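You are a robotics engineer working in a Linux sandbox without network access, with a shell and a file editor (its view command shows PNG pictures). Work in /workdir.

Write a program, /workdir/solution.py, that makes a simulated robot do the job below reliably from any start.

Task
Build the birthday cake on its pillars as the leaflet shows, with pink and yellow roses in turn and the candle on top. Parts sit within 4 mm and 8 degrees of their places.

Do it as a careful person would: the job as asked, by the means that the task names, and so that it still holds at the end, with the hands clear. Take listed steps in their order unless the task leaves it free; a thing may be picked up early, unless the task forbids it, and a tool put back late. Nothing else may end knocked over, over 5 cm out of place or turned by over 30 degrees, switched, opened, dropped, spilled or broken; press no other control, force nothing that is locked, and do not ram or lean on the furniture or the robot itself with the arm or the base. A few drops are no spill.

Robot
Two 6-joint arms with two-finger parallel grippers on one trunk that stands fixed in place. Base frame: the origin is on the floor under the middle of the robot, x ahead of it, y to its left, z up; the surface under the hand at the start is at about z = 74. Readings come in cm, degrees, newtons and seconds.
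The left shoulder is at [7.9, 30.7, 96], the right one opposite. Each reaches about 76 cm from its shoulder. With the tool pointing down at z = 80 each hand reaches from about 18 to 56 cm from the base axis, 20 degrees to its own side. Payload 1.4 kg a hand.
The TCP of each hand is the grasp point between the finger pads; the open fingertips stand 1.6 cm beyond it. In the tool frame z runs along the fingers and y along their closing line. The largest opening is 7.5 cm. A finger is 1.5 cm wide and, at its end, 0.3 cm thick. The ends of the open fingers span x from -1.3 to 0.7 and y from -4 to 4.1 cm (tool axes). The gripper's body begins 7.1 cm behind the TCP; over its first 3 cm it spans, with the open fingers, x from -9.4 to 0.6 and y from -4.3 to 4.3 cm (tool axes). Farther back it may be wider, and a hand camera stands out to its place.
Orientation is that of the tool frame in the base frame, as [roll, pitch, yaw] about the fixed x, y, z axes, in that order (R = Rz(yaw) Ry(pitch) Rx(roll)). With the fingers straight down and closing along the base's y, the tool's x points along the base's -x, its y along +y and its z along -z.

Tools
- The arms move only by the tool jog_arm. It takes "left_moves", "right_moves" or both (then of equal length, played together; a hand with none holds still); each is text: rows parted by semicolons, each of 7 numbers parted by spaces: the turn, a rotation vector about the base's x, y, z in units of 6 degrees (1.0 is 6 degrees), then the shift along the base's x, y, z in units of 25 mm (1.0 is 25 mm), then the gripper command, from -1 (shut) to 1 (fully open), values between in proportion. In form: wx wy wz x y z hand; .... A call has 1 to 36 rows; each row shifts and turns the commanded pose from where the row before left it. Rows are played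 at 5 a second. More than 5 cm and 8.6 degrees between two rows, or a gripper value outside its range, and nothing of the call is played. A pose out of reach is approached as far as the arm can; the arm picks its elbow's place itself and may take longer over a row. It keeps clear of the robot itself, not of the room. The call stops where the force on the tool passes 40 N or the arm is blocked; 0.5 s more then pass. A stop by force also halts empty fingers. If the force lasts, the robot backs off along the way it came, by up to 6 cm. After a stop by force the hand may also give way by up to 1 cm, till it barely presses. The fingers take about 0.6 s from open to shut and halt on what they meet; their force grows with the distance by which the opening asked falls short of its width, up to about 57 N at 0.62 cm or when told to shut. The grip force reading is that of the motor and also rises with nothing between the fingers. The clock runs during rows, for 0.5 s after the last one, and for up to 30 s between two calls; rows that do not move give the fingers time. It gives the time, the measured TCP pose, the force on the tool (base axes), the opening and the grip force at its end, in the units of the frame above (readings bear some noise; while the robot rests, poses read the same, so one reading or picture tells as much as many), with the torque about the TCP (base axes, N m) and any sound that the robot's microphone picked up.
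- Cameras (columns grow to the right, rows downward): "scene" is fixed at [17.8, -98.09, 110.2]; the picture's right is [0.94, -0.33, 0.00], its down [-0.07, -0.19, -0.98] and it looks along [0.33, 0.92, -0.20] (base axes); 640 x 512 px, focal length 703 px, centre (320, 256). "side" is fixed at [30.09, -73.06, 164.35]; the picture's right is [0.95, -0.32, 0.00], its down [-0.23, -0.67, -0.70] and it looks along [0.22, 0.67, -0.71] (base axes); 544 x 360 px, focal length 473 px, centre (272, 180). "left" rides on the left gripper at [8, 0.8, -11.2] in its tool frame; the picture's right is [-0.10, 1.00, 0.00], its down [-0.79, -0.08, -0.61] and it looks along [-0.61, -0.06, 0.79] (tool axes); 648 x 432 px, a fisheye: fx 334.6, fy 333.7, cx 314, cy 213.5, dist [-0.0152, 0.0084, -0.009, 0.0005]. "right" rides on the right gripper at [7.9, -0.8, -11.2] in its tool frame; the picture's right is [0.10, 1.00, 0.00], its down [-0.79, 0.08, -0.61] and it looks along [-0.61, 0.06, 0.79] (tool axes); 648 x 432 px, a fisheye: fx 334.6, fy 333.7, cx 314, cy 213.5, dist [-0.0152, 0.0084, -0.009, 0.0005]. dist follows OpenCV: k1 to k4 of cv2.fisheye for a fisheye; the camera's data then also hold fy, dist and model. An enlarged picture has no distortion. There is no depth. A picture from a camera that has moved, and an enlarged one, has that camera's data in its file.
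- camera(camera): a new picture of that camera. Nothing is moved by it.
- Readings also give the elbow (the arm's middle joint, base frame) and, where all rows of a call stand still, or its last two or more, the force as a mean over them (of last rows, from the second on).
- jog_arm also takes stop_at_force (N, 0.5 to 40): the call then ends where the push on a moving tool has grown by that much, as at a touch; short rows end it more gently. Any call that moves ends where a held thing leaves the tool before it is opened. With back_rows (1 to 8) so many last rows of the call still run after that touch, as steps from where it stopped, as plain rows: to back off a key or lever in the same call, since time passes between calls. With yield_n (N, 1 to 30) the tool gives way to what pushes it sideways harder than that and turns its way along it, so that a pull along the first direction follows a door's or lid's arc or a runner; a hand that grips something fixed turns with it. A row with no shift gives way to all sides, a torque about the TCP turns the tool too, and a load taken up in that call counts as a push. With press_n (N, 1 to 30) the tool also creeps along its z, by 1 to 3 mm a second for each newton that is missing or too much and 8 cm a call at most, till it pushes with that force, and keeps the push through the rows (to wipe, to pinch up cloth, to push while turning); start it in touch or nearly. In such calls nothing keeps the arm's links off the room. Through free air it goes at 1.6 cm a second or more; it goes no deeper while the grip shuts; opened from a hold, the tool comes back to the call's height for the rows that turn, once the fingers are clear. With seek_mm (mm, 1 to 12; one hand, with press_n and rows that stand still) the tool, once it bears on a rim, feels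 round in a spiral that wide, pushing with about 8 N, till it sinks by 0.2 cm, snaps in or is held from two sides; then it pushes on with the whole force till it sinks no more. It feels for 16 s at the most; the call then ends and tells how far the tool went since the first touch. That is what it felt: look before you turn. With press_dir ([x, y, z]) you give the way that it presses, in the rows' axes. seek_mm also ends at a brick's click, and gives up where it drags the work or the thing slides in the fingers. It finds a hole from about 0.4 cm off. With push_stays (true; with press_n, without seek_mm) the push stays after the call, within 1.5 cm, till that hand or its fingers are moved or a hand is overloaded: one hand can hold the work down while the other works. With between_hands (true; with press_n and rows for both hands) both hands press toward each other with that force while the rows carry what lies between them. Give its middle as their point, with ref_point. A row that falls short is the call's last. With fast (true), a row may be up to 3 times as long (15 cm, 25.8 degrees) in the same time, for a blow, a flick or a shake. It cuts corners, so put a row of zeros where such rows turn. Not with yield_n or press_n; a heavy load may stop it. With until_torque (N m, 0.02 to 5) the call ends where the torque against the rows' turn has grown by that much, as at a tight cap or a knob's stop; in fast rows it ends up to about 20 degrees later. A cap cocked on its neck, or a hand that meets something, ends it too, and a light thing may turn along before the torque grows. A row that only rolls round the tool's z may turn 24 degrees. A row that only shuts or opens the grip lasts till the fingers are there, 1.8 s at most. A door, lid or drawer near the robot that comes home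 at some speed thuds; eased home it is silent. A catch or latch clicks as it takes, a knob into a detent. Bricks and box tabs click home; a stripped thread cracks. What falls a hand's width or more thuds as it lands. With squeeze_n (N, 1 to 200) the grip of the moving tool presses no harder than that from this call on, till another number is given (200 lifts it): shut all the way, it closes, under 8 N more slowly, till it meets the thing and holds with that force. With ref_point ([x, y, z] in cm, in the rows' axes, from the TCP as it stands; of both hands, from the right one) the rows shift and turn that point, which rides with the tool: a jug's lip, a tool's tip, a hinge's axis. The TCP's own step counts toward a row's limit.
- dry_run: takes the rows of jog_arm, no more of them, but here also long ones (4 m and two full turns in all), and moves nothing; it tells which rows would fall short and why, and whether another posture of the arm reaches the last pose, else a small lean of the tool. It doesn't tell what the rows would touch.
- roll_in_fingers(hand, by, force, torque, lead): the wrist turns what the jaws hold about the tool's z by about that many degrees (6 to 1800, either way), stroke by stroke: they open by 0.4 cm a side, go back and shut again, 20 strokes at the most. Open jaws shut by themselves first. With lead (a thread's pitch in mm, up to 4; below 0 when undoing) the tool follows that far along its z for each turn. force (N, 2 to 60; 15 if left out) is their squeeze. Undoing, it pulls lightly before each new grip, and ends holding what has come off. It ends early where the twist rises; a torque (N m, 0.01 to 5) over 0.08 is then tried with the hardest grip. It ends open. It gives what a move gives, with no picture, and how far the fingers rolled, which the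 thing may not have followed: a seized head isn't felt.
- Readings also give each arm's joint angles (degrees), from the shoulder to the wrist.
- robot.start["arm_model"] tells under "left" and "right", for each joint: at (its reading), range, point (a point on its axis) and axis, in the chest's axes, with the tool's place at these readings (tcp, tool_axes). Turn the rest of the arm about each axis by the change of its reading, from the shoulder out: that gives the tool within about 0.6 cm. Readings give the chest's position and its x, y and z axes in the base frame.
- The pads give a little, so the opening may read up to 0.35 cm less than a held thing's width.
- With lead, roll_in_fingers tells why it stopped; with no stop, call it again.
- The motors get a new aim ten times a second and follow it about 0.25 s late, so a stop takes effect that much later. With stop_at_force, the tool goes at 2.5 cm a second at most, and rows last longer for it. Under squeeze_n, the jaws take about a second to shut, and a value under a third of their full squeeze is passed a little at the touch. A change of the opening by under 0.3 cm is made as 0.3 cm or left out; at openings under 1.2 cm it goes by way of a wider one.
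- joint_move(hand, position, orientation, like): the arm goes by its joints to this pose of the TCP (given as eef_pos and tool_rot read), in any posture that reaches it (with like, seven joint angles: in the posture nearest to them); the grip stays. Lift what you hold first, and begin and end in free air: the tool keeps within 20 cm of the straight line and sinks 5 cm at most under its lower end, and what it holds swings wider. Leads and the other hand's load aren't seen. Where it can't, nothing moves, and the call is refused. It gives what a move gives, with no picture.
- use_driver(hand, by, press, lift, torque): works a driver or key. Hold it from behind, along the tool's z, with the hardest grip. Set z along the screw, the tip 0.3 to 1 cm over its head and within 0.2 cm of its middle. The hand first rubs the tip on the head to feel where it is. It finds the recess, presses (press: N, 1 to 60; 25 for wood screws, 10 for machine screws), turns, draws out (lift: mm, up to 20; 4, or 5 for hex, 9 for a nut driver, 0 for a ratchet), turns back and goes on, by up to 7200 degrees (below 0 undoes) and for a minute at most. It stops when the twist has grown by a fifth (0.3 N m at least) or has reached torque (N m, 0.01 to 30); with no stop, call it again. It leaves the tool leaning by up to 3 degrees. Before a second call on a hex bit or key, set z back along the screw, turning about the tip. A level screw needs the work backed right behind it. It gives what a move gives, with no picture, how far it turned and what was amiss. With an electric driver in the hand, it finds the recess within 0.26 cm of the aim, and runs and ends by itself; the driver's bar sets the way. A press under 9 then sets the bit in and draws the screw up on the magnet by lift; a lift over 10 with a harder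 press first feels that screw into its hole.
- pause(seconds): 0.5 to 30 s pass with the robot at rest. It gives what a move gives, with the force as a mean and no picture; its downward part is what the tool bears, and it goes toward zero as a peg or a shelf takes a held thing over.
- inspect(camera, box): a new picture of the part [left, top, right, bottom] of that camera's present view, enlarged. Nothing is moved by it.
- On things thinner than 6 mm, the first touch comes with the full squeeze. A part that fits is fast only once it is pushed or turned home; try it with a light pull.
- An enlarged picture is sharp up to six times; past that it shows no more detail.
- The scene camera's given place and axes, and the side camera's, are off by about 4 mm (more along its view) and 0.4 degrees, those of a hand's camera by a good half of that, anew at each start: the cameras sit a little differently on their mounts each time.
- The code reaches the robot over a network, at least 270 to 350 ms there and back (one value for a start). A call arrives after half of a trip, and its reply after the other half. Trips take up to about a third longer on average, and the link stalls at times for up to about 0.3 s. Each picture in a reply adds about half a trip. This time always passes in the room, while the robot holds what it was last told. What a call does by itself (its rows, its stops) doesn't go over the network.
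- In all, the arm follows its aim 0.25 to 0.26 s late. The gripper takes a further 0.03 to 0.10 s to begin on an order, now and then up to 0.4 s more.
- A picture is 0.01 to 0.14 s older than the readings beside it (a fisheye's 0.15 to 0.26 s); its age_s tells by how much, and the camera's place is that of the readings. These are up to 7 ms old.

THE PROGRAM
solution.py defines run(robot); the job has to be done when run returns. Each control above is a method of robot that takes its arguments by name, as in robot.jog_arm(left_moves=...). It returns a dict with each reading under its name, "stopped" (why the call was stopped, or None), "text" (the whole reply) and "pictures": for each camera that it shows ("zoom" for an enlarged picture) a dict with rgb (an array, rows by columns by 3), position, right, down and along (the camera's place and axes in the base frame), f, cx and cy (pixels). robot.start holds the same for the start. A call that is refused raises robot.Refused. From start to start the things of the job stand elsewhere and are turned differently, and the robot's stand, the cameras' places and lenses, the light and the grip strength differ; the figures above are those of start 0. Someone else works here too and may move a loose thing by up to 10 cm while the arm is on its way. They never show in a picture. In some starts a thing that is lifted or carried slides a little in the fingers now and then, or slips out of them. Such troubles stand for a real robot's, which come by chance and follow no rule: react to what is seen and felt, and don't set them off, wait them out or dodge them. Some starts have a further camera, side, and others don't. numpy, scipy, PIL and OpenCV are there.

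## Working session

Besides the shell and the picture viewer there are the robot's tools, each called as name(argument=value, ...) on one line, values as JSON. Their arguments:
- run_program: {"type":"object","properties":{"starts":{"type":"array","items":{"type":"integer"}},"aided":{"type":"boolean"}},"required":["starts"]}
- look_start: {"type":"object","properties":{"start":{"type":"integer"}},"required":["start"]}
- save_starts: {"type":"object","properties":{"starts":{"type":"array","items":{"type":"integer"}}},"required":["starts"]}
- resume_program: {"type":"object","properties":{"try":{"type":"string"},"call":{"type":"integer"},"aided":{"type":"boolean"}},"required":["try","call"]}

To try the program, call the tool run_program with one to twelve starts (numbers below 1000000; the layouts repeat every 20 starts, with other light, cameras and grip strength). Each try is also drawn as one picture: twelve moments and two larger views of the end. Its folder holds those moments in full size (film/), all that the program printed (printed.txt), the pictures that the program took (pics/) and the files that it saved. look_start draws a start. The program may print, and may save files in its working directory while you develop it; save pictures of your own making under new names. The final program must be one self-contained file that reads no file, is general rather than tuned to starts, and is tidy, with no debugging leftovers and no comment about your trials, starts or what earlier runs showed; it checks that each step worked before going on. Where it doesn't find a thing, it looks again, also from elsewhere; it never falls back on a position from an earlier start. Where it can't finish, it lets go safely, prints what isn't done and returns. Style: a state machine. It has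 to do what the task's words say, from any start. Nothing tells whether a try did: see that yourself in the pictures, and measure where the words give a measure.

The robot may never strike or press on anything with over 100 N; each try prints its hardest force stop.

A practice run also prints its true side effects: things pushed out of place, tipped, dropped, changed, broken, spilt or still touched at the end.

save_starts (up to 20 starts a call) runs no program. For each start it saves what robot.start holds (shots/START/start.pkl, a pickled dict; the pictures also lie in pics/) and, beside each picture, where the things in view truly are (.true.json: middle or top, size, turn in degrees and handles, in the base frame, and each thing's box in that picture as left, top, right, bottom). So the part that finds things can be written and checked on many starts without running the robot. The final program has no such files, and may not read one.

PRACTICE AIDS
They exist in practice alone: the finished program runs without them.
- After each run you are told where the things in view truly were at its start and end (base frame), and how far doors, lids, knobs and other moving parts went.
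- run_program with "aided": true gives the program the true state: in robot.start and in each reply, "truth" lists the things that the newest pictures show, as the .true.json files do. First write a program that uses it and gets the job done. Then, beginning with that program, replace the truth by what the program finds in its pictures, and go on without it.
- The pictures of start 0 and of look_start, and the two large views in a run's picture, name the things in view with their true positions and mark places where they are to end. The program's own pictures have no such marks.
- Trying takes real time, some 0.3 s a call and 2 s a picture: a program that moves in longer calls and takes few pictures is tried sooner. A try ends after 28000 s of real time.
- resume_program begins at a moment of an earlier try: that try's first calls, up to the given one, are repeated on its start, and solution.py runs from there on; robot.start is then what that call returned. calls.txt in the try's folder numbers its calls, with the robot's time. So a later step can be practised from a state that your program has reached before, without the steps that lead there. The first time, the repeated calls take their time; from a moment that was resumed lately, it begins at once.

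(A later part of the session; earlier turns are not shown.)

View /tmp/all_scene.png

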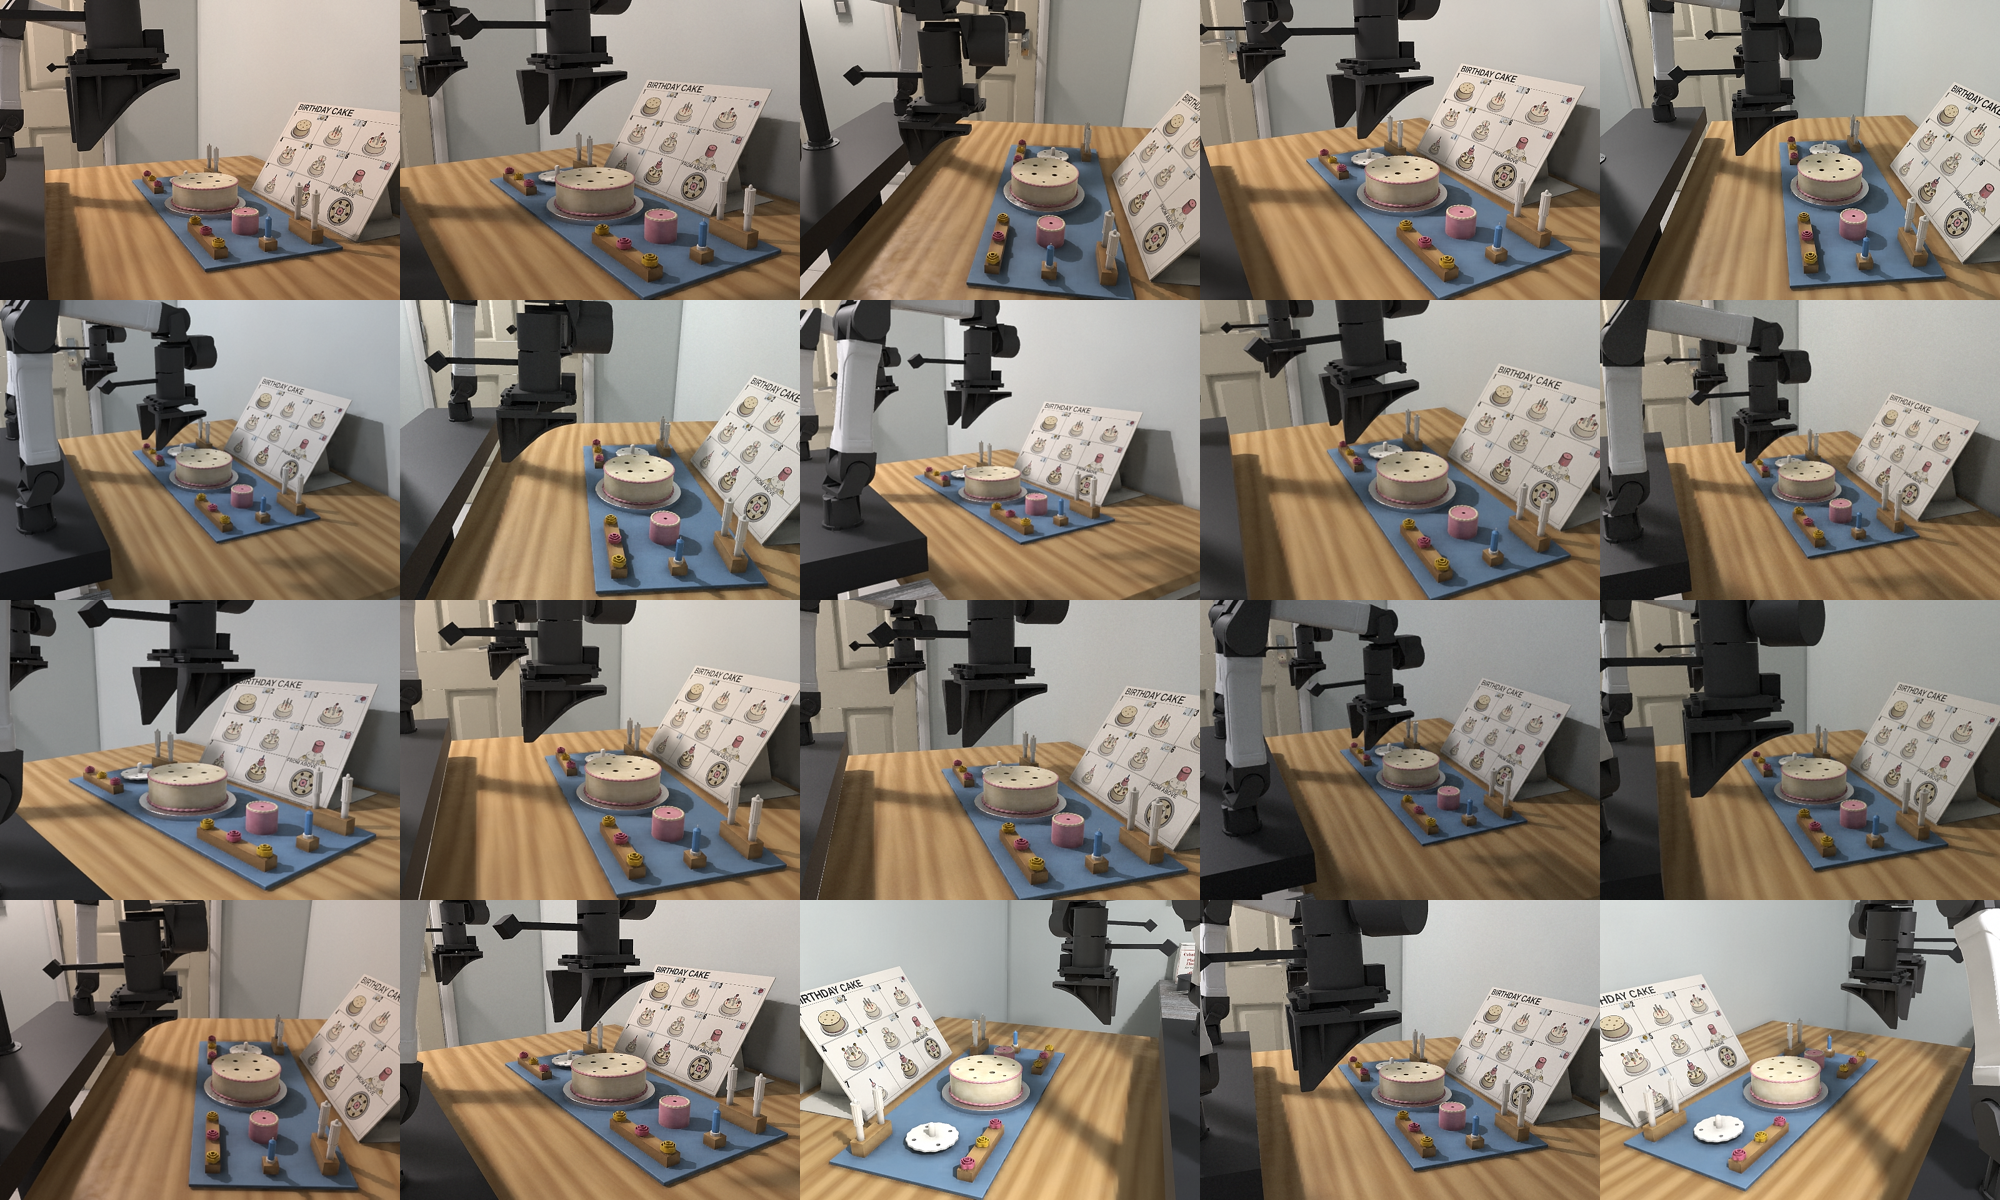

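View /tmp/all_side.png

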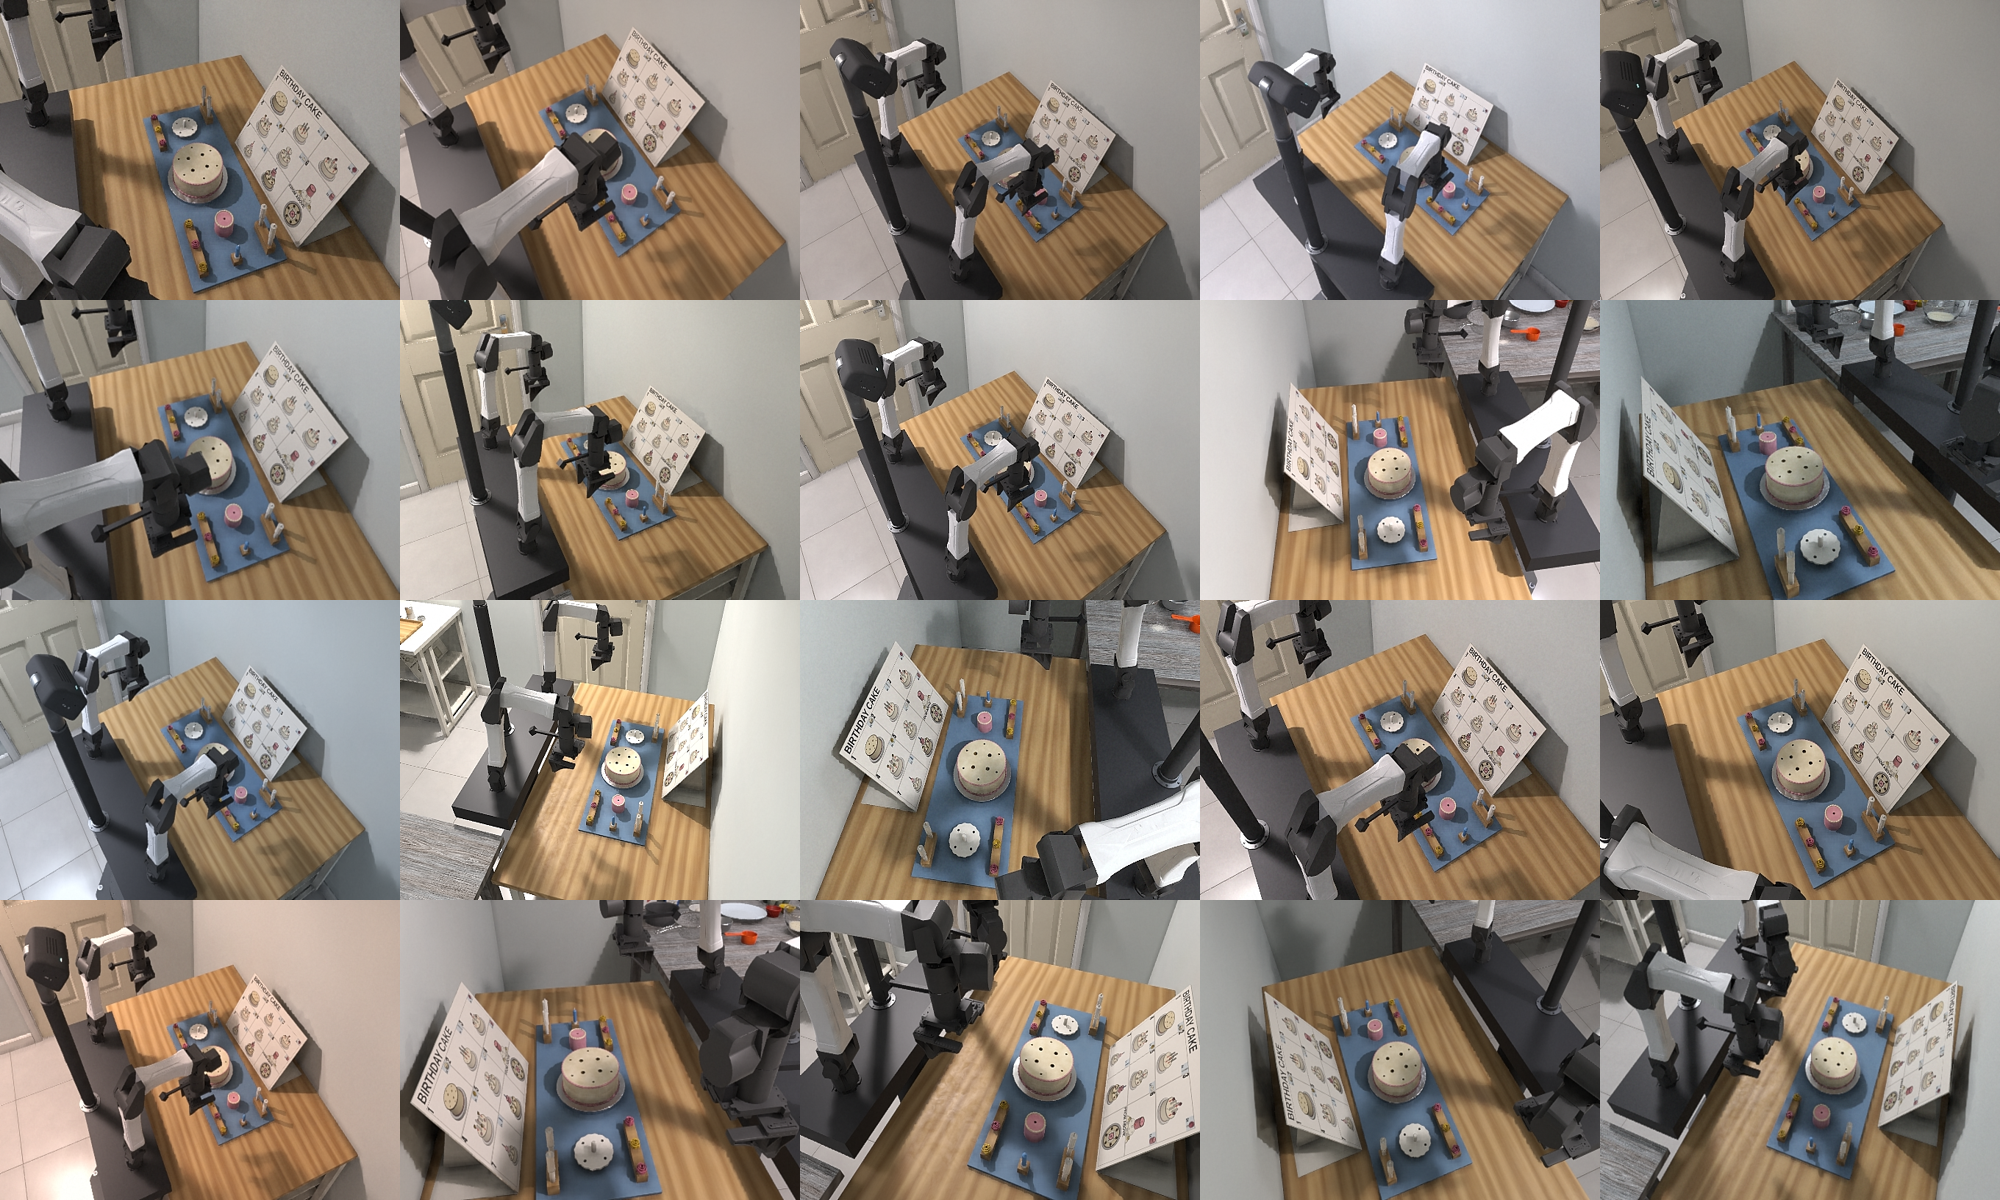

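```bash
cd /workdir; cat shots/1/pics/*.true.json | tr '{' '\n' | grep -E "board|iced" | head -4; cat > solution.py <<'E'
import numpy as np
def proj(c,p):
    d=np.array(p)-c['position']
    z=d@c['along']
    return c['cx']+c['f']*(d@c['right'])/z, c['cy']+c['f']*(d@c['down'])/z, z
def run(robot):
    for cam in ['scene','side']:
        c=robot.start['pictures'][cam]
        H,W=c['rgb'].shape[:2]
        for p,r in [((80,0,88),22),((53.3,0,80),11),((55.3,22,77.5),6),((65.3,26,80),7),((65.3,-26,80),7),((55.3,-24,78),8),((45.3,-22.5,77),7),((45.3,22.5,77),7)]:
            u,v,z=proj(c,p); s=r*c['f']/z
            try:
                o=robot.inspect(camera=cam,box=[int(max(0,u-s)),int(max(0,v-s)),int(min(W,u+s)),int(min(H,v+s))])
                print(cam,p,o['text'][:200],{k:(v if k!='rgb' else v.shape) for k,v in o['pictures']['zoom'].items()})
            except Exception as e: print(e)
E
```

```text
"name": "iced cake", "centre": [53.3, 0.0, 78.4], "size": [20.0, 20.0, 7.2], "yaw": -90.0, "tilt": 0, "foot_top_z": [74.8, 82.0], "box": [45, 199, 153, 308]}, 
"name": "blue work board", "centre": [55.3, 0.0, 75.9], "size": [66.0, 28.0, 3.8], "yaw": -90.0, "tilt": 0, "foot_top_z": [74.0, 77.8], "box": [-15, 157, 295, 321]}]}
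"name": "iced cake", "centre": [53.3, 0.0, 78.4], "size": [20.0, 20.0, 7.2], "yaw": -90.0, "tilt": 0, "foot_top_z": [74.8, 82.0], "box": [375, 159, 507, 279]}, 
"name": "blue work board", "centre": [55.3, 0.0, 75.9], "size": [66.0, 28.0, 3.8], "yaw": -90.0, "tilt": 0, "foot_top_z": [74.0, 77.8], "box": [206, 125, 605, 295]}]}
```

run_program(starts=[1,19])

```text
start 1: the program ran to its end; ended at 7 s after 16 calls; force stops 0; side effects: none; picture: runs/002_start1/film.png
truly, at the start (base frame, cm): cake pillar middle [65.3, 23.0, 80.4], turned -90.0 degrees; cake pillar middle [65.3, 29.0, 80.4], turned -90.0 degrees; cake pillar middle [65.3, -29.0, 80.4], turned -90.0 degrees; cake pillar middle [65.3, -23.0, 80.4], turned -90.0 degrees; pink sugar rose middle [45.3, 16.0, 76.8], turned -90.0 degrees; yellow sugar rose middle [45.3, 22.5, 76.8], turned -90.0 degrees; pink sugar rose middle [45.3, -22.5, 76.8], turned -90.0 degrees; yellow sugar rose middle [45.3, -16.0, 76.8], turned -90.0 degrees; pink sugar rose middle [45.3, 29.0, 76.8], turned -90.0 degrees; yellow sugar rose middle [45.3, -29.0, 76.8], turned -90.0 degrees; tier plate middle [55.3, 22.0, 77.5], turned -90.0 degrees; pink top tier middle [55.3, -19.0, 77.0], turned -90.0 degrees; blue candle middle [55.3, -29.0, 78.5], turned -90.0 degrees; iced cake middle [53.3, 0.0, 78.4], turned -90.0 degrees; blue work board middle [55.3, 0.0, 75.9], turned -90.0 degrees
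truly, at the end (base frame, cm): cake pillar middle [65.3, 23.0, 80.4], turned -90.0 degrees; cake pillar middle [65.3, 29.0, 80.4], turned -90.0 degrees; cake pillar middle [65.3, -29.0, 80.4], turned -90.0 degrees; cake pillar middle [65.3, -23.0, 80.4], turned -90.0 degrees; pink sugar rose middle [45.3, 16.0, 76.8], turned -90.0 degrees; yellow sugar rose middle [45.3, 22.5, 76.8], turned -90.0 degrees; pink sugar rose middle [45.3, -22.5, 76.8], turned -90.0 degrees; yellow sugar rose middle [45.3, -16.0, 76.8], turned -90.0 degrees; pink sugar rose middle [45.3, 29.0, 76.8], turned -90.0 degrees; yellow sugar rose middle [45.3, -29.0, 76.8], turned -90.0 degrees; tier plate middle [55.3, 22.0, 77.5], turned -90.0 degrees; pink top tier middle [55.3, -19.0, 77.0], turned -90.0 degrees; blue candle middle [55.3, -29.0, 78.5], turned -90.0 degrees; iced cake middle [53.3, 0.0, 78.4], turned -90.0 degrees; blue work board middle [55.3, 0.0, 75.9], turned -90.0 degrees
-44.8 , 164.52]), 'right': array([ 0.8531, -0.5217,  0.    ]), 'down': array([-0.4426, -0.7238, -0.5293]), 'along': array([ 0.2761,  0.4516, -0.8484]), 'f': 815.0, 'cx': 92.0, 'cy': 307.9, 'age_s': 0.082, 'rgb': (360, 544, 3)}
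side (53.3, 0, 80) 4.74 times; it has an f, cx and cy of its own {'position': array([ 26.58, -44.8 , 164.52]), 'right': array([ 0.8531, -0.5217,  0.    ]), 'down': array([-0.4426, -0.7238, -0.5293]), 'along': array([ 0.2761,  0.4516, -0.8484]), 'f': 1630.0, 'cx': 283.8, 'cy': 175.3, 'age_s': 0.064, 'rgb': (360, 544, 3)}
side (55.3, 22, 77.5) 9.73 times; it has an f, cx and cy of its own {'position': array([ 26.58, -44.8 , 164.52]), 'right': array([ 0.8531, -0.5217,  0.    ]), 'down': array([-0.4426, -0.7238, -0.5293]), 'along': array([ 0.2761,  0.4516, -0.8484]), 'f': 3348.2, 'cx': 588.2, 'cy': 632.4, 'age_s': 0.066, 'rgb': (360, 544, 3)}
side (65.3, 26, 80) 8.57 times; it has an f, cx and cy of its own {'position': array([ 26.58, -44.8 , 164.52]), 'right': array([ 0.8531, -0.5217,  0.    ]), 'down': array([-0.4426, -0.7238, -0.5293]), 'along': array([ 0.2761,  0.4516, -0.8484]), 'f': 2949.6, 'cx': 374.9, 'cy': 797.1, 'age_s': 0.098, 'rgb': (360, 544, 3)}
side (65.3, -26, 80) 6.79 times; it has an f, cx and cy of its own {'position': array([ 26.58, -44.8 , 164.52]), 'right': array([ 0.8531, -0.5217,  0.    ]), 'down': array([-0.4426, -0.7238, -0.5293]), 'along': array([ 0.2761,  0.4516, -0.8484]), 'f': 2337.4, 'cx': -322.3, 'cy': -176.6, 'age_s': 0.033, 'rgb': (360, 544, 3)}
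side (55.3, -24, 78) 6.00 times; it has an f, cx and cy of its own {'position': array([ 26.58, -44.8 , 164.52]), 'right': array([ 0.8531, -0.5217,  0.    ]), 'down': array([-0.4426, -0.7238, -0.5293]), 'along': array([ 0.2761,  0.4516, -0.8484]), 'f': 2064.7, 'cx': -37.0, 'cy': -228.0, 'age_s': 0.035, 'rgb': (360, 544, 3)}
side (45.3, -22.5, 77) 6.67 times; it has an f, cx and cy of its own {'position': array([ 26.58, -44.8 , 164.52]), 'right': array([ 0.8531, -0.5217,  0.    ]), 'down': array([-0.4426, -0.7238, -0.5293]), 'along': array([ 0.2761,  0.4516, -0.8484]), 'f': 2294.1, 'cx': 165.3, 'cy': -380.0, 'age_s': 0.054, 'rgb': (360, 544, 3)}
side (45.3, 22.5, 77) 8.18 times; it has an f, cx and cy of its own {'position': array([ 26.58, -44.8 , 164.52]), 'right': array([ 0.8531, -0.5217,  0.    ]), 'down': array([-0.4426, -0.7238, -0.5293]), 'along': array([ 0.2761,  0.4516, -0.8484]), 'f': 2815.5, 'cx': 767.0, 'cy': 458.2, 'age_s': 0.056, 'rgb': (360, 544, 3)}

start 19: the program ran to its end; ended at 9 s after 16 calls; force stops 0; side effects: none; picture: runs/002_start19/film.png
truly, at the start (base frame, cm): cake pillar middle [65.3, 23.0, 80.4], turned -90.0 degrees; cake pillar middle [65.3, 29.0, 80.4], turned -90.0 degrees; cake pillar middle [65.3, -29.0, 80.4], turned -90.0 degrees; cake pillar middle [65.3, -23.0, 80.4], turned -90.0 degrees; pink sugar rose middle [45.3, 16.0, 76.8], turned -90.0 degrees; yellow sugar rose middle [45.3, 22.5, 76.8], turned -90.0 degrees; pink sugar rose middle [45.3, -22.5, 76.8], turned -90.0 degrees; yellow sugar rose middle [45.3, -16.0, 76.8], turned -90.0 degrees; pink sugar rose middle [45.3, 29.0, 76.8], turned -90.0 degrees; yellow sugar rose middle [45.3, -29.0, 76.8], turned -90.0 degrees; tier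 plate middle [55.3, 22.0, 77.5], turned -90.0 degrees; pink top tier middle [55.3, -19.0, 77.0], turned -90.0 degrees; blue candle middle [55.3, -29.0, 78.5], turned -90.0 degrees; iced cake middle [53.3, 0.0, 78.4], turned -90.0 degrees; blue work board middle [55.3, 0.0, 75.9], turned -90.0 degrees
truly, at the end (base frame, cm): cake pillar middle [65.3, 23.0, 80.4], turned -90.0 degrees; cake pillar middle [65.3, 29.0, 80.4], turned -90.0 degrees; cake pillar middle [65.3, -29.0, 80.4], turned -90.0 degrees; cake pillar middle [65.3, -23.0, 80.4], turned -90.0 degrees; pink sugar rose middle [45.3, 16.0, 76.8], turned -90.0 degrees; yellow sugar rose middle [45.3, 22.5, 76.8], turned -90.0 degrees; pink sugar rose middle [45.3, -22.5, 76.8], turned -90.0 degrees; yellow sugar rose middle [45.3, -16.0, 76.8], turned -90.0 degrees; pink sugar rose middle [45.3, 29.0, 76.8], turned -90.0 degrees; yellow sugar rose middle [45.3, -29.0, 76.8], turned -90.0 degrees; tier plate middle [55.3, 22.0, 77.5], turned -90.0 degrees; pink top tier middle [55.3, -19.0, 77.0], turned -90.0 degrees; blue candle middle [55.3, -29.0, 78.5], turned -90.0 degrees; iced cake middle [53.3, 0.0, 78.4], turned -90.0 degrees; blue work board middle [55.3, 0.0, 75.9], turned -90.0 degrees
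sition': array([ 70.69, -78.5 , 182.84]), 'right': array([0.9351, 0.3544, 0.    ]), 'down': array([ 0.2746, -0.7245, -0.6322]), 'along': array([-0.224 ,  0.5911, -0.7748]), 'f': 962.4, 'cx': 14.7, 'cy': 134.3, 'age_s': 0.026, 'rgb': (360, 544, 3)}
side (53.3, 0, 80) 4.29 times; it has an f, cx and cy of its own {'position': array([ 70.69, -78.5 , 182.84]), 'right': array([0.9351, 0.3544, 0.    ]), 'down': array([ 0.2746, -0.7245, -0.6322]), 'along': array([-0.224 ,  0.5911, -0.7748]), 'f': 2119.5, 'cx': 85.6, 'cy': 128.6, 'age_s': 0.031, 'rgb': (360, 544, 3)}
side (55.3, 22, 77.5) 8.78 times; it has an f, cx and cy of its own {'position': array([ 70.69, -78.5 , 182.84]), 'right': array([0.9351, 0.3544, 0.    ]), 'down': array([ 0.2746, -0.7245, -0.6322]), 'along': array([-0.224 ,  0.5911, -0.7748]), 'f': 4342.4, 'cx': -364.6, 'cy': 500.5, 'age_s': 0.036, 'rgb': (360, 544, 3)}
side (65.3, 26, 80) 7.35 times; it has an f, cx and cy of its own {'position': array([ 70.69, -78.5 , 182.84]), 'right': array([0.9351, 0.3544, 0.    ]), 'down': array([ 0.2746, -0.7245, -0.6322]), 'along': array([-0.224 ,  0.5911, -0.7748]), 'f': 3633.4, 'cx': -539.8, 'cy': 492.2, 'age_s': 0.041, 'rgb': (360, 544, 3)}
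side (65.3, -26, 80) 5.81 times; it has an f, cx and cy of its own {'position': array([ 70.69, -78.5 , 182.84]), 'right': array([0.9351, 0.3544, 0.    ]), 'down': array([ 0.2746, -0.7245, -0.6322]), 'along': array([-0.224 ,  0.5911, -0.7748]), 'f': 2871.6, 'cx': -73.5, 'cy': -470.3, 'age_s': 0.036, 'rgb': (360, 544, 3)}
side (55.3, -24, 78) 5.29 times; it has an f, cx and cy of its own {'position': array([ 70.69, -78.5 , 182.84]), 'right': array([0.9351, 0.3544, 0.    ]), 'down': array([ 0.2746, -0.7245, -0.6322]), 'along': array([-0.224 ,  0.5911, -0.7748]), 'f': 2618.2, 'cx': 166.1, 'cy': -322.9, 'age_s': 0.041, 'rgb': (360, 544, 3)}
side (45.3, -22.5, 77) 6.32 times; it has an f, cx and cy of its own {'position': array([ 70.69, -78.5 , 182.84]), 'right': array([0.9351, 0.3544, 0.    ]), 'down': array([ 0.2746, -0.7245, -0.6322]), 'along': array([-0.224 ,  0.5911, -0.7748]), 'f': 3123.4, 'cx': 376.2, 'cy': -315.8, 'age_s': 0.037, 'rgb': (360, 544, 3)}
side (45.3, 22.5, 77) 7.66 times; it has an f, cx and cy of its own {'position': array([ 70.69, -78.5 , 182.84]), 'right': array([0.9351, 0.3544, 0.    ]), 'down': array([ 0.2746, -0.7245, -0.6322]), 'along': array([-0.224 ,  0.5911, -0.7748]), 'f': 3788.0, 'cx': -30.6, 'cy': 520.9, 'age_s': 0.018, 'rgb': (360, 544, 3)}
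```

```bash
cd /workdir; ls runs/002_start1 runs/002_start1/pics; cat runs/002_start1/calls.txt | head -5; mkdir -p tools; cat > tools/mont.py <<'E'
import sys
from PIL import Image
def mont(files,out,cols=3,w=640):
    ims=[Image.open(f).convert('RGB') if isinstance(f,str) else Image.fromarray(f) for f in files]
    ims=[i.resize((w,int(i.height*w/i.width)),Image.LANCZOS) for i in ims]
    h=max(i.height for i in ims); rows=(len(ims)+cols-1)//cols
    W=Image.new('RGB',(cols*w,rows*h))
    for k,i in enumerate(ims): W.paste(i,(k%cols*w,k//cols*h))
    W.save(out)
if __name__=='__main__':
    mont(sys.argv[4:],sys.argv[1],int(sys.argv[2]),int(sys.argv[3]))
E
a=(runs/002_start1/pics/*zoom*.png); b=(runs/002_start19/pics/*zoom*.png); python3 tools/mont.py /tmp/m.png 3 640 ${a[0]} ${a[1]} ${b[2]} ${a[4]} ${a[5]} ${a[6]}
```

```text
runs/002_start1:
calls.txt
film
film.png
pics
printed.txt
solution.py

runs/002_start1/pics:
000_left.json
000_left.png
000_right.json
000_right.png
000_scene.json
000_scene.png
000_side.json
000_side.png
001_zoom.json
001_zoom.png
002_zoom.json
002_zoom.png
003_zoom.json
003_zoom.png
004_zoom.json
004_zoom.png
005_zoom.json
005_zoom.png
006_zoom.json
006_zoom.png
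007_zoom.json
007_zoom.png
008_zoom.json
008_zoom.png
009_zoom.json
009_zoom.png
010_zoom.json
010_zoom.png
011_zoom.json
011_zoom.png
012_zoom.json
012_zoom.png
014_zoom.json
014_zoom.png
015_zoom.json
015_zoom.png
016_zoom.json
016_zoom.png
017_zoom.json
017_zoom.png
1 0.2 s inspect
2 0.6 s inspect
3 1.0 s inspect
4 1.5 s inspect
5 1.9 s inspect
```

View /tmp/m.png

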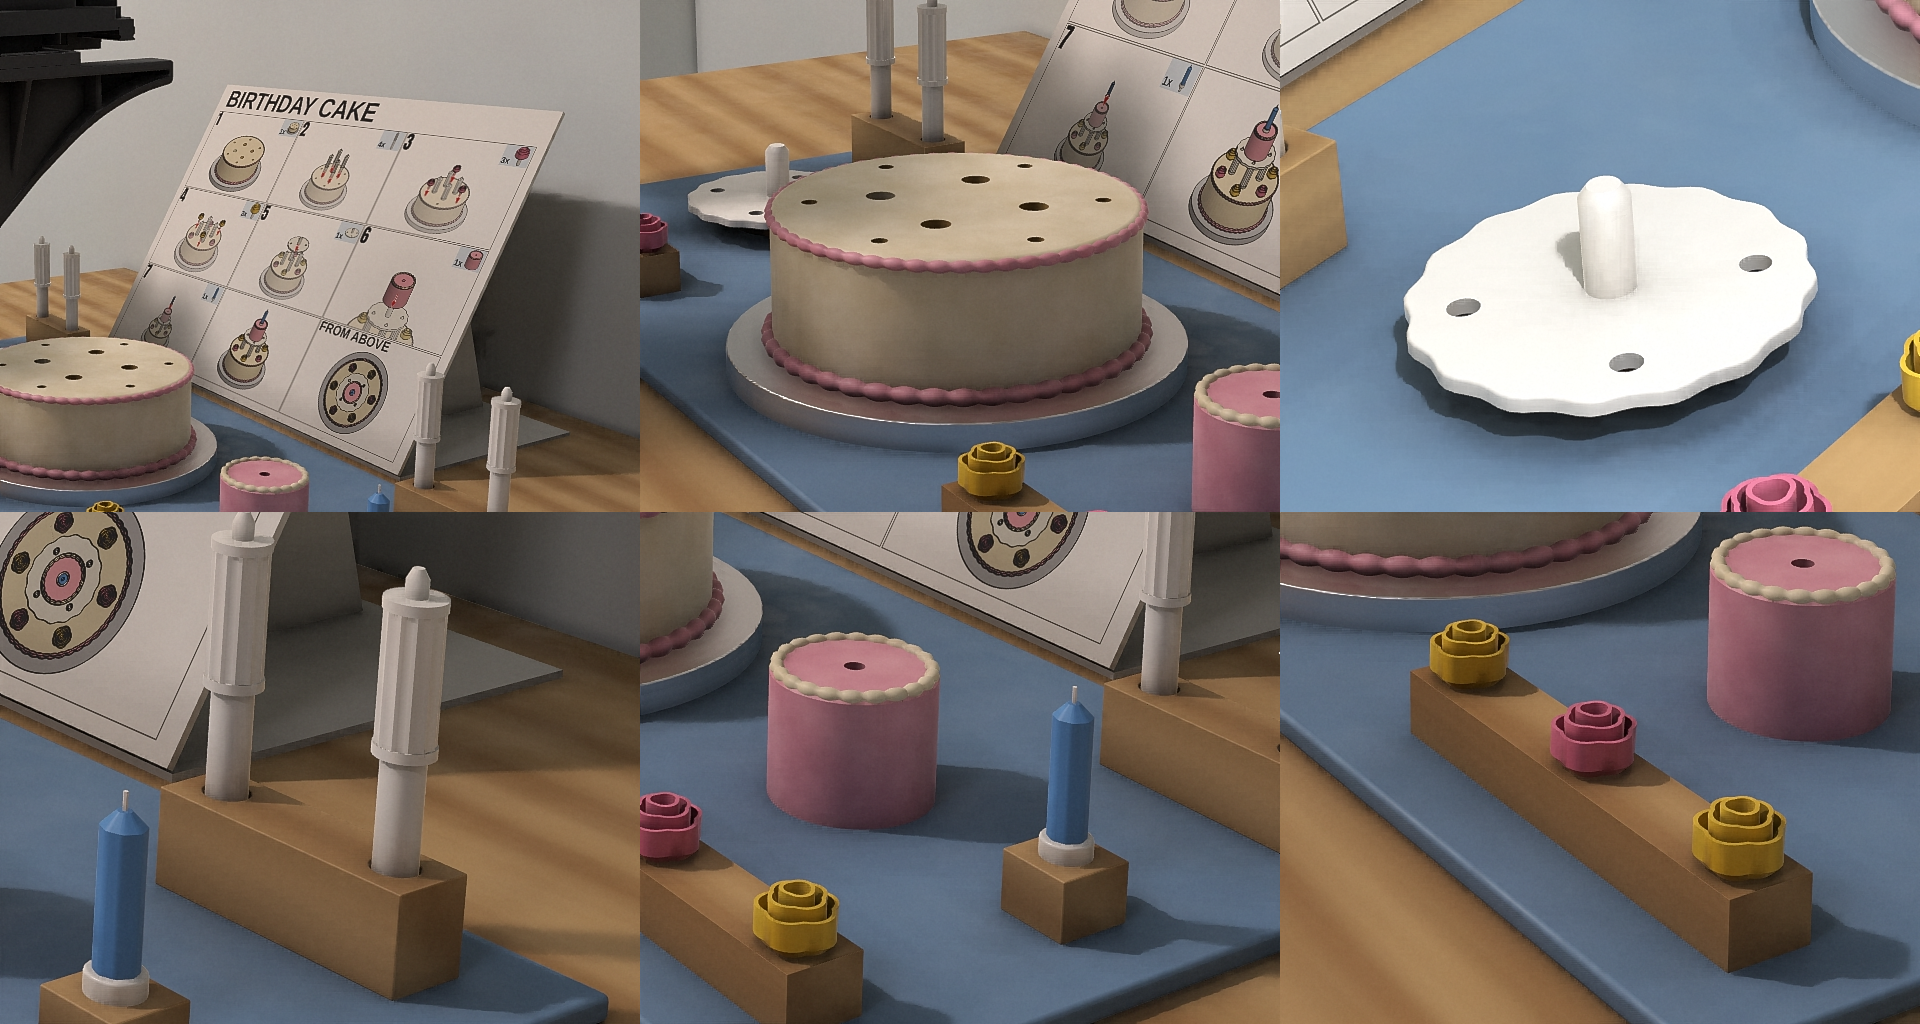

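```bash
cd /workdir; cat > solution.py <<'E'
import numpy as np, pickle
from scipy.spatial.transform import Rotation as Rot
def proj(c,p):
    d=np.array(p)-c['position']
    x,y,z=d@c['right'],d@c['down'],d@c['along']
    if 'dist' in c:
        r=np.hypot(x,y);t=np.arctan2(r,z);k=c['dist'];td=t*(1+k[0]*t**2+k[1]*t**4+k[2]*t**6+k[3]*t**8)
        return c['cx']+c['f']*td*x/r,c['cy']+c['fy']*td*y/r,np.linalg.norm(d)
    return c['cx']+c['f']*x/z, c['cy']+c['f']*y/z, z
def toolR(az,tilt):
    return Rot.from_euler('z',az,degrees=True)*Rot.from_euler('y',-tilt,degrees=True)*Rot.from_matrix(np.diag([-1.,1,-1]))
def show(o,h):
    print(o['time_s'],o[h+'_eef_pos'],o[h+'_tool_rot'],o[h+'_contact_force'],o[h+'_joint angles'],o['stopped'],list(o['pictures']))
def run(robot):
    st={'o':robot.start}
    def move(h,p,R,g=1):
        o=st['o'];p0=np.array(o[h+'_eef_pos']);R0=Rot.from_euler('xyz',o[h+'_tool_rot'],degrees=True)
        w=np.degrees((R*R0.inv()).as_rotvec());d=np.array(p)-p0
        n=int(max(1,np.ceil(np.linalg.norm(w)/6),np.ceil(np.linalg.norm(d)/3)))
        row=' '.join('%.4f'%v for v in [*(w/6/n),*(d/2.5/n),g])
        st['o']=robot.jog_arm(**{h+'_moves':';'.join([row]*n)})
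        print('want',p,R.as_euler('xyz',degrees=True).round(1));show(st['o'],h)
    def rel(h,d,g=1,n=1):
        row=' '.join('%.4f'%v for v in [0,0,0,*(np.array(d)/2.5/n),g])
        st['o']=robot.jog_arm(**{h+'_moves':';'.join([row]*n)});print(d,end=' ');show(st['o'],h)
    move('right',(50,-8,100),toolR(15,35))
    print(st['o']['text'])
    c=robot.camera(camera='right');print(c['text'],list(c));c=c['pictures']['right']
    for p,r in [((80,0,87),24),((76,-11,80),7),((53.3,0,82),9)]:
        u,v,z=proj(c,p);s=r*c['f']/z
        o=robot.inspect(camera='right',box=[int(max(0,u-s)),int(max(0,v-s*2/3)),int(min(648,u+s)),int(min(432,v+s*2/3))])
        print(u,v,s,o['text'],list(o),{k:(v if k!='rgb' else v.shape) for k,v in o['pictures']['zoom'].items()})
    for d in [(0,0,0),(0,0,0),(0,.1,0),(0,.1,0),(0,.1,0),(0,.1,0),(0,.1,0),(0,.3,0),(0,.3,0),(0,-.3,0),(0,-.3,0),(0,-.3,0),(0,-.3,0),(0,0,.3),(0,0,.3),(0,0,.3),(0,0,-.3),(0,0,-.3),(0,0,-.3),(0,0,-.3),(0,0,-.3),(.3,0,0),(.3,0,0),(.3,0,0),(-.3,0,0),(-.3,0,0),(-.3,0,0)]:
        rel('right',d)
E
```

```text
(no output)
```

run_program(starts=[1])

```text
start 1: the program ran to its end; ended at 32 s after 32 calls; force stops 0; side effects: none; picture: runs/003_start1/film.png
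truly, at the start (base frame, cm): cake pillar middle [65.3, 23.0, 80.4], turned -90.0 degrees; cake pillar middle [65.3, 29.0, 80.4], turned -90.0 degrees; cake pillar middle [65.3, -29.0, 80.4], turned -90.0 degrees; cake pillar middle [65.3, -23.0, 80.4], turned -90.0 degrees; pink sugar rose middle [45.3, 16.0, 76.8], turned -90.0 degrees; yellow sugar rose middle [45.3, 22.5, 76.8], turned -90.0 degrees; pink sugar rose middle [45.3, -22.5, 76.8], turned -90.0 degrees; yellow sugar rose middle [45.3, -16.0, 76.8], turned -90.0 degrees; pink sugar rose middle [45.3, 29.0, 76.8], turned -90.0 degrees; yellow sugar rose middle [45.3, -29.0, 76.8], turned -90.0 degrees; tier plate middle [55.3, 22.0, 77.5], turned -90.0 degrees; pink top tier middle [55.3, -19.0, 77.0], turned -90.0 degrees; blue candle middle [55.3, -29.0, 78.5], turned -90.0 degrees; iced cake middle [53.3, 0.0, 78.4], turned -90.0 degrees; blue work board middle [55.3, 0.0, 75.9], turned -90.0 degrees
truly, at the end (base frame, cm): cake pillar middle [65.3, 23.0, 80.4], turned -90.0 degrees; cake pillar middle [65.3, 29.0, 80.4], turned -90.0 degrees; cake pillar middle [65.3, -29.0, 80.4], turned -90.0 degrees; cake pillar middle [65.3, -23.0, 80.4], turned -90.0 degrees; pink sugar rose middle [45.3, 16.0, 76.8], turned -90.0 degrees; yellow sugar rose middle [45.3, 22.5, 76.8], turned -90.0 degrees; pink sugar rose middle [45.3, -22.5, 76.8], turned -90.0 degrees; yellow sugar rose middle [45.3, -16.0, 76.8], turned -90.0 degrees; pink sugar rose middle [45.3, 29.0, 76.8], turned -90.0 degrees; yellow sugar rose middle [45.3, -29.0, 76.8], turned -90.0 degrees; tier plate middle [55.3, 22.0, 77.5], turned -90.0 degrees; pink top tier middle [55.3, -19.0, 77.0], turned -90.0 degrees; blue candle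 middle [55.3, -29.0, 78.5], turned -90.0 degrees; iced cake middle [53.3, 0.0, 78.4], turned -90.0 degrees; blue work board middle [55.3, 0.0, 75.9], turned -90.0 degrees; cake leaflet middle [80.9, 5.8, 87.3], turned -91.0 degrees
, 0.0, 68.4, 49.0, 97.8, 11.5] None []
(0, 0.3, 0) 13.2 [50.03, -6.8, 99.98] [179.8, 35.0, -164.9] [-2.6, -0.6, -1.6] [29.4, 29.0, 0.0, 67.5, 49.3, 97.9, 11.8] None []
(0, -0.3, 0) 14.2 [49.94, -7.06, 99.83] [179.9, 34.7, -165.0] [1.1, 1.4, -0.1] [29.2, 28.7, 0.0, 68.2, 49.1, 97.9, 11.7] None []
(0, -0.3, 0) 15.2 [49.83, -7.35, 99.83] [-180.0, 34.7, -165.1] [1.7, 0.9, 1.2] [29.0, 28.1, 0.0, 69.1, 48.9, 97.9, 11.6] None []
(0, -0.3, 0) 16.1 [49.88, -7.75, 99.82] [180.0, 34.6, -165.1] [0.8, 0.9, 1.2] [28.5, 27.8, 0.0, 69.6, 48.7, 97.7, 11.3] None []
(0, -0.3, 0) 17.2 [49.88, -8.05, 99.83] [-180.0, 34.7, -165.1] [1.3, 0.5, 0.6] [28.1, 27.5, 0.0, 70.0, 48.6, 97.5, 11.0] None []
(0, 0, 0.3) 18.2 [49.99, -7.99, 100.42] [-180.0, 35.1, -165.2] [0.7, 0.6, 0.6] [28.2, 27.5, 0.0, 68.8, 49.3, 97.6, 11.0] None []
(0, 0, 0.3) 19.2 [50.05, -7.96, 100.63] [179.9, 35.1, -165.2] [-1.2, -1.2, -0.9] [28.1, 27.7, 0.0, 68.1, 49.8, 97.5, 11.0] None []
(0, 0, 0.3) 20.2 [50.07, -8.02, 100.96] [179.9, 35.1, -165.2] [-2.6, -1.4, -1.4] [28.1, 27.8, 0.0, 67.1, 50.7, 97.5, 10.9] None []
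(0, 0, -0.3) 21.3 [49.94, -8.11, 100.55] [-180.0, 34.8, -165.1] [1.6, 1.0, 1.1] [28.1, 27.6, 0.0, 68.3, 50.0, 97.5, 10.9] None []
(0, 0, -0.3) 22.4 [49.94, -8.13, 100.26] [-180.0, 34.8, -165.1] [2.2, 1.2, 0.8] [28.0, 27.6, 0.0, 69.0, 49.4, 97.5, 10.9] None []
(0, 0, -0.3) 23.4 [49.95, -8.07, 99.93] [-179.9, 34.7, -165.1] [1.7, 0.2, 1.0] [28.1, 27.6, 0.0, 69.7, 48.8, 97.5, 10.9] None []
(0, 0, -0.3) 24.4 [49.95, -8.1, 99.69] [-180.0, 34.7, -165.1] [0.9, 1.1, 1.1] [28.0, 27.4, 0.0, 70.6, 48.0, 97.5, 10.9] None []
(0, 0, -0.3) 25.4 [49.96, -8.04, 99.37] [-179.9, 34.7, -165.1] [1.0, 0.7, 0.1] [28.1, 27.4, 0.0, 71.3, 47.3, 97.5, 10.9] None []
(0.3, 0, 0) 26.4 [50.25, -8.07, 99.48] [-180.0, 35.0, -165.1] [1.2, 0.1, -0.1] [27.9, 27.8, 0.0, 70.4, 47.4, 97.4, 10.7] None []
(0.3, 0, 0) 27.5 [50.63, -8.05, 99.42] [-180.0, 35.1, -165.2] [-1.7, -0.2, -0.6] [27.7, 28.6, 0.0, 69.5, 47.6, 97.3, 10.6] None []
(0.3, 0, 0) 28.4 [50.96, -8.02, 99.42] [-180.0, 35.1, -165.2] [-2.2, -0.7, -0.5] [27.6, 29.3, 0.0, 68.5, 47.8, 97.3, 10.5] None []
(-0.3, 0, 0) 29.5 [50.59, -8.08, 99.24] [-179.9, 34.7, -165.0] [1.3, 1.0, 0.4] [27.7, 28.8, 0.0, 69.5, 47.6, 97.3, 10.5] None []
(-0.3, 0, 0) 30.5 [50.31, -8.12, 99.27] [-179.9, 34.7, -164.9] [0.4, 0.3, 0.1] [27.8, 28.1, 0.0, 70.4, 47.4, 97.3, 10.5] None []
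(-0.3, 0, 0) 31.5 [49.93, -8.13, 99.31] [-179.9, 34.6, -164.8] [1.5, -0.1, -0.2] [28.0, 27.3, 0.0, 71.5, 47.2, 97.3, 10.6] None []
```

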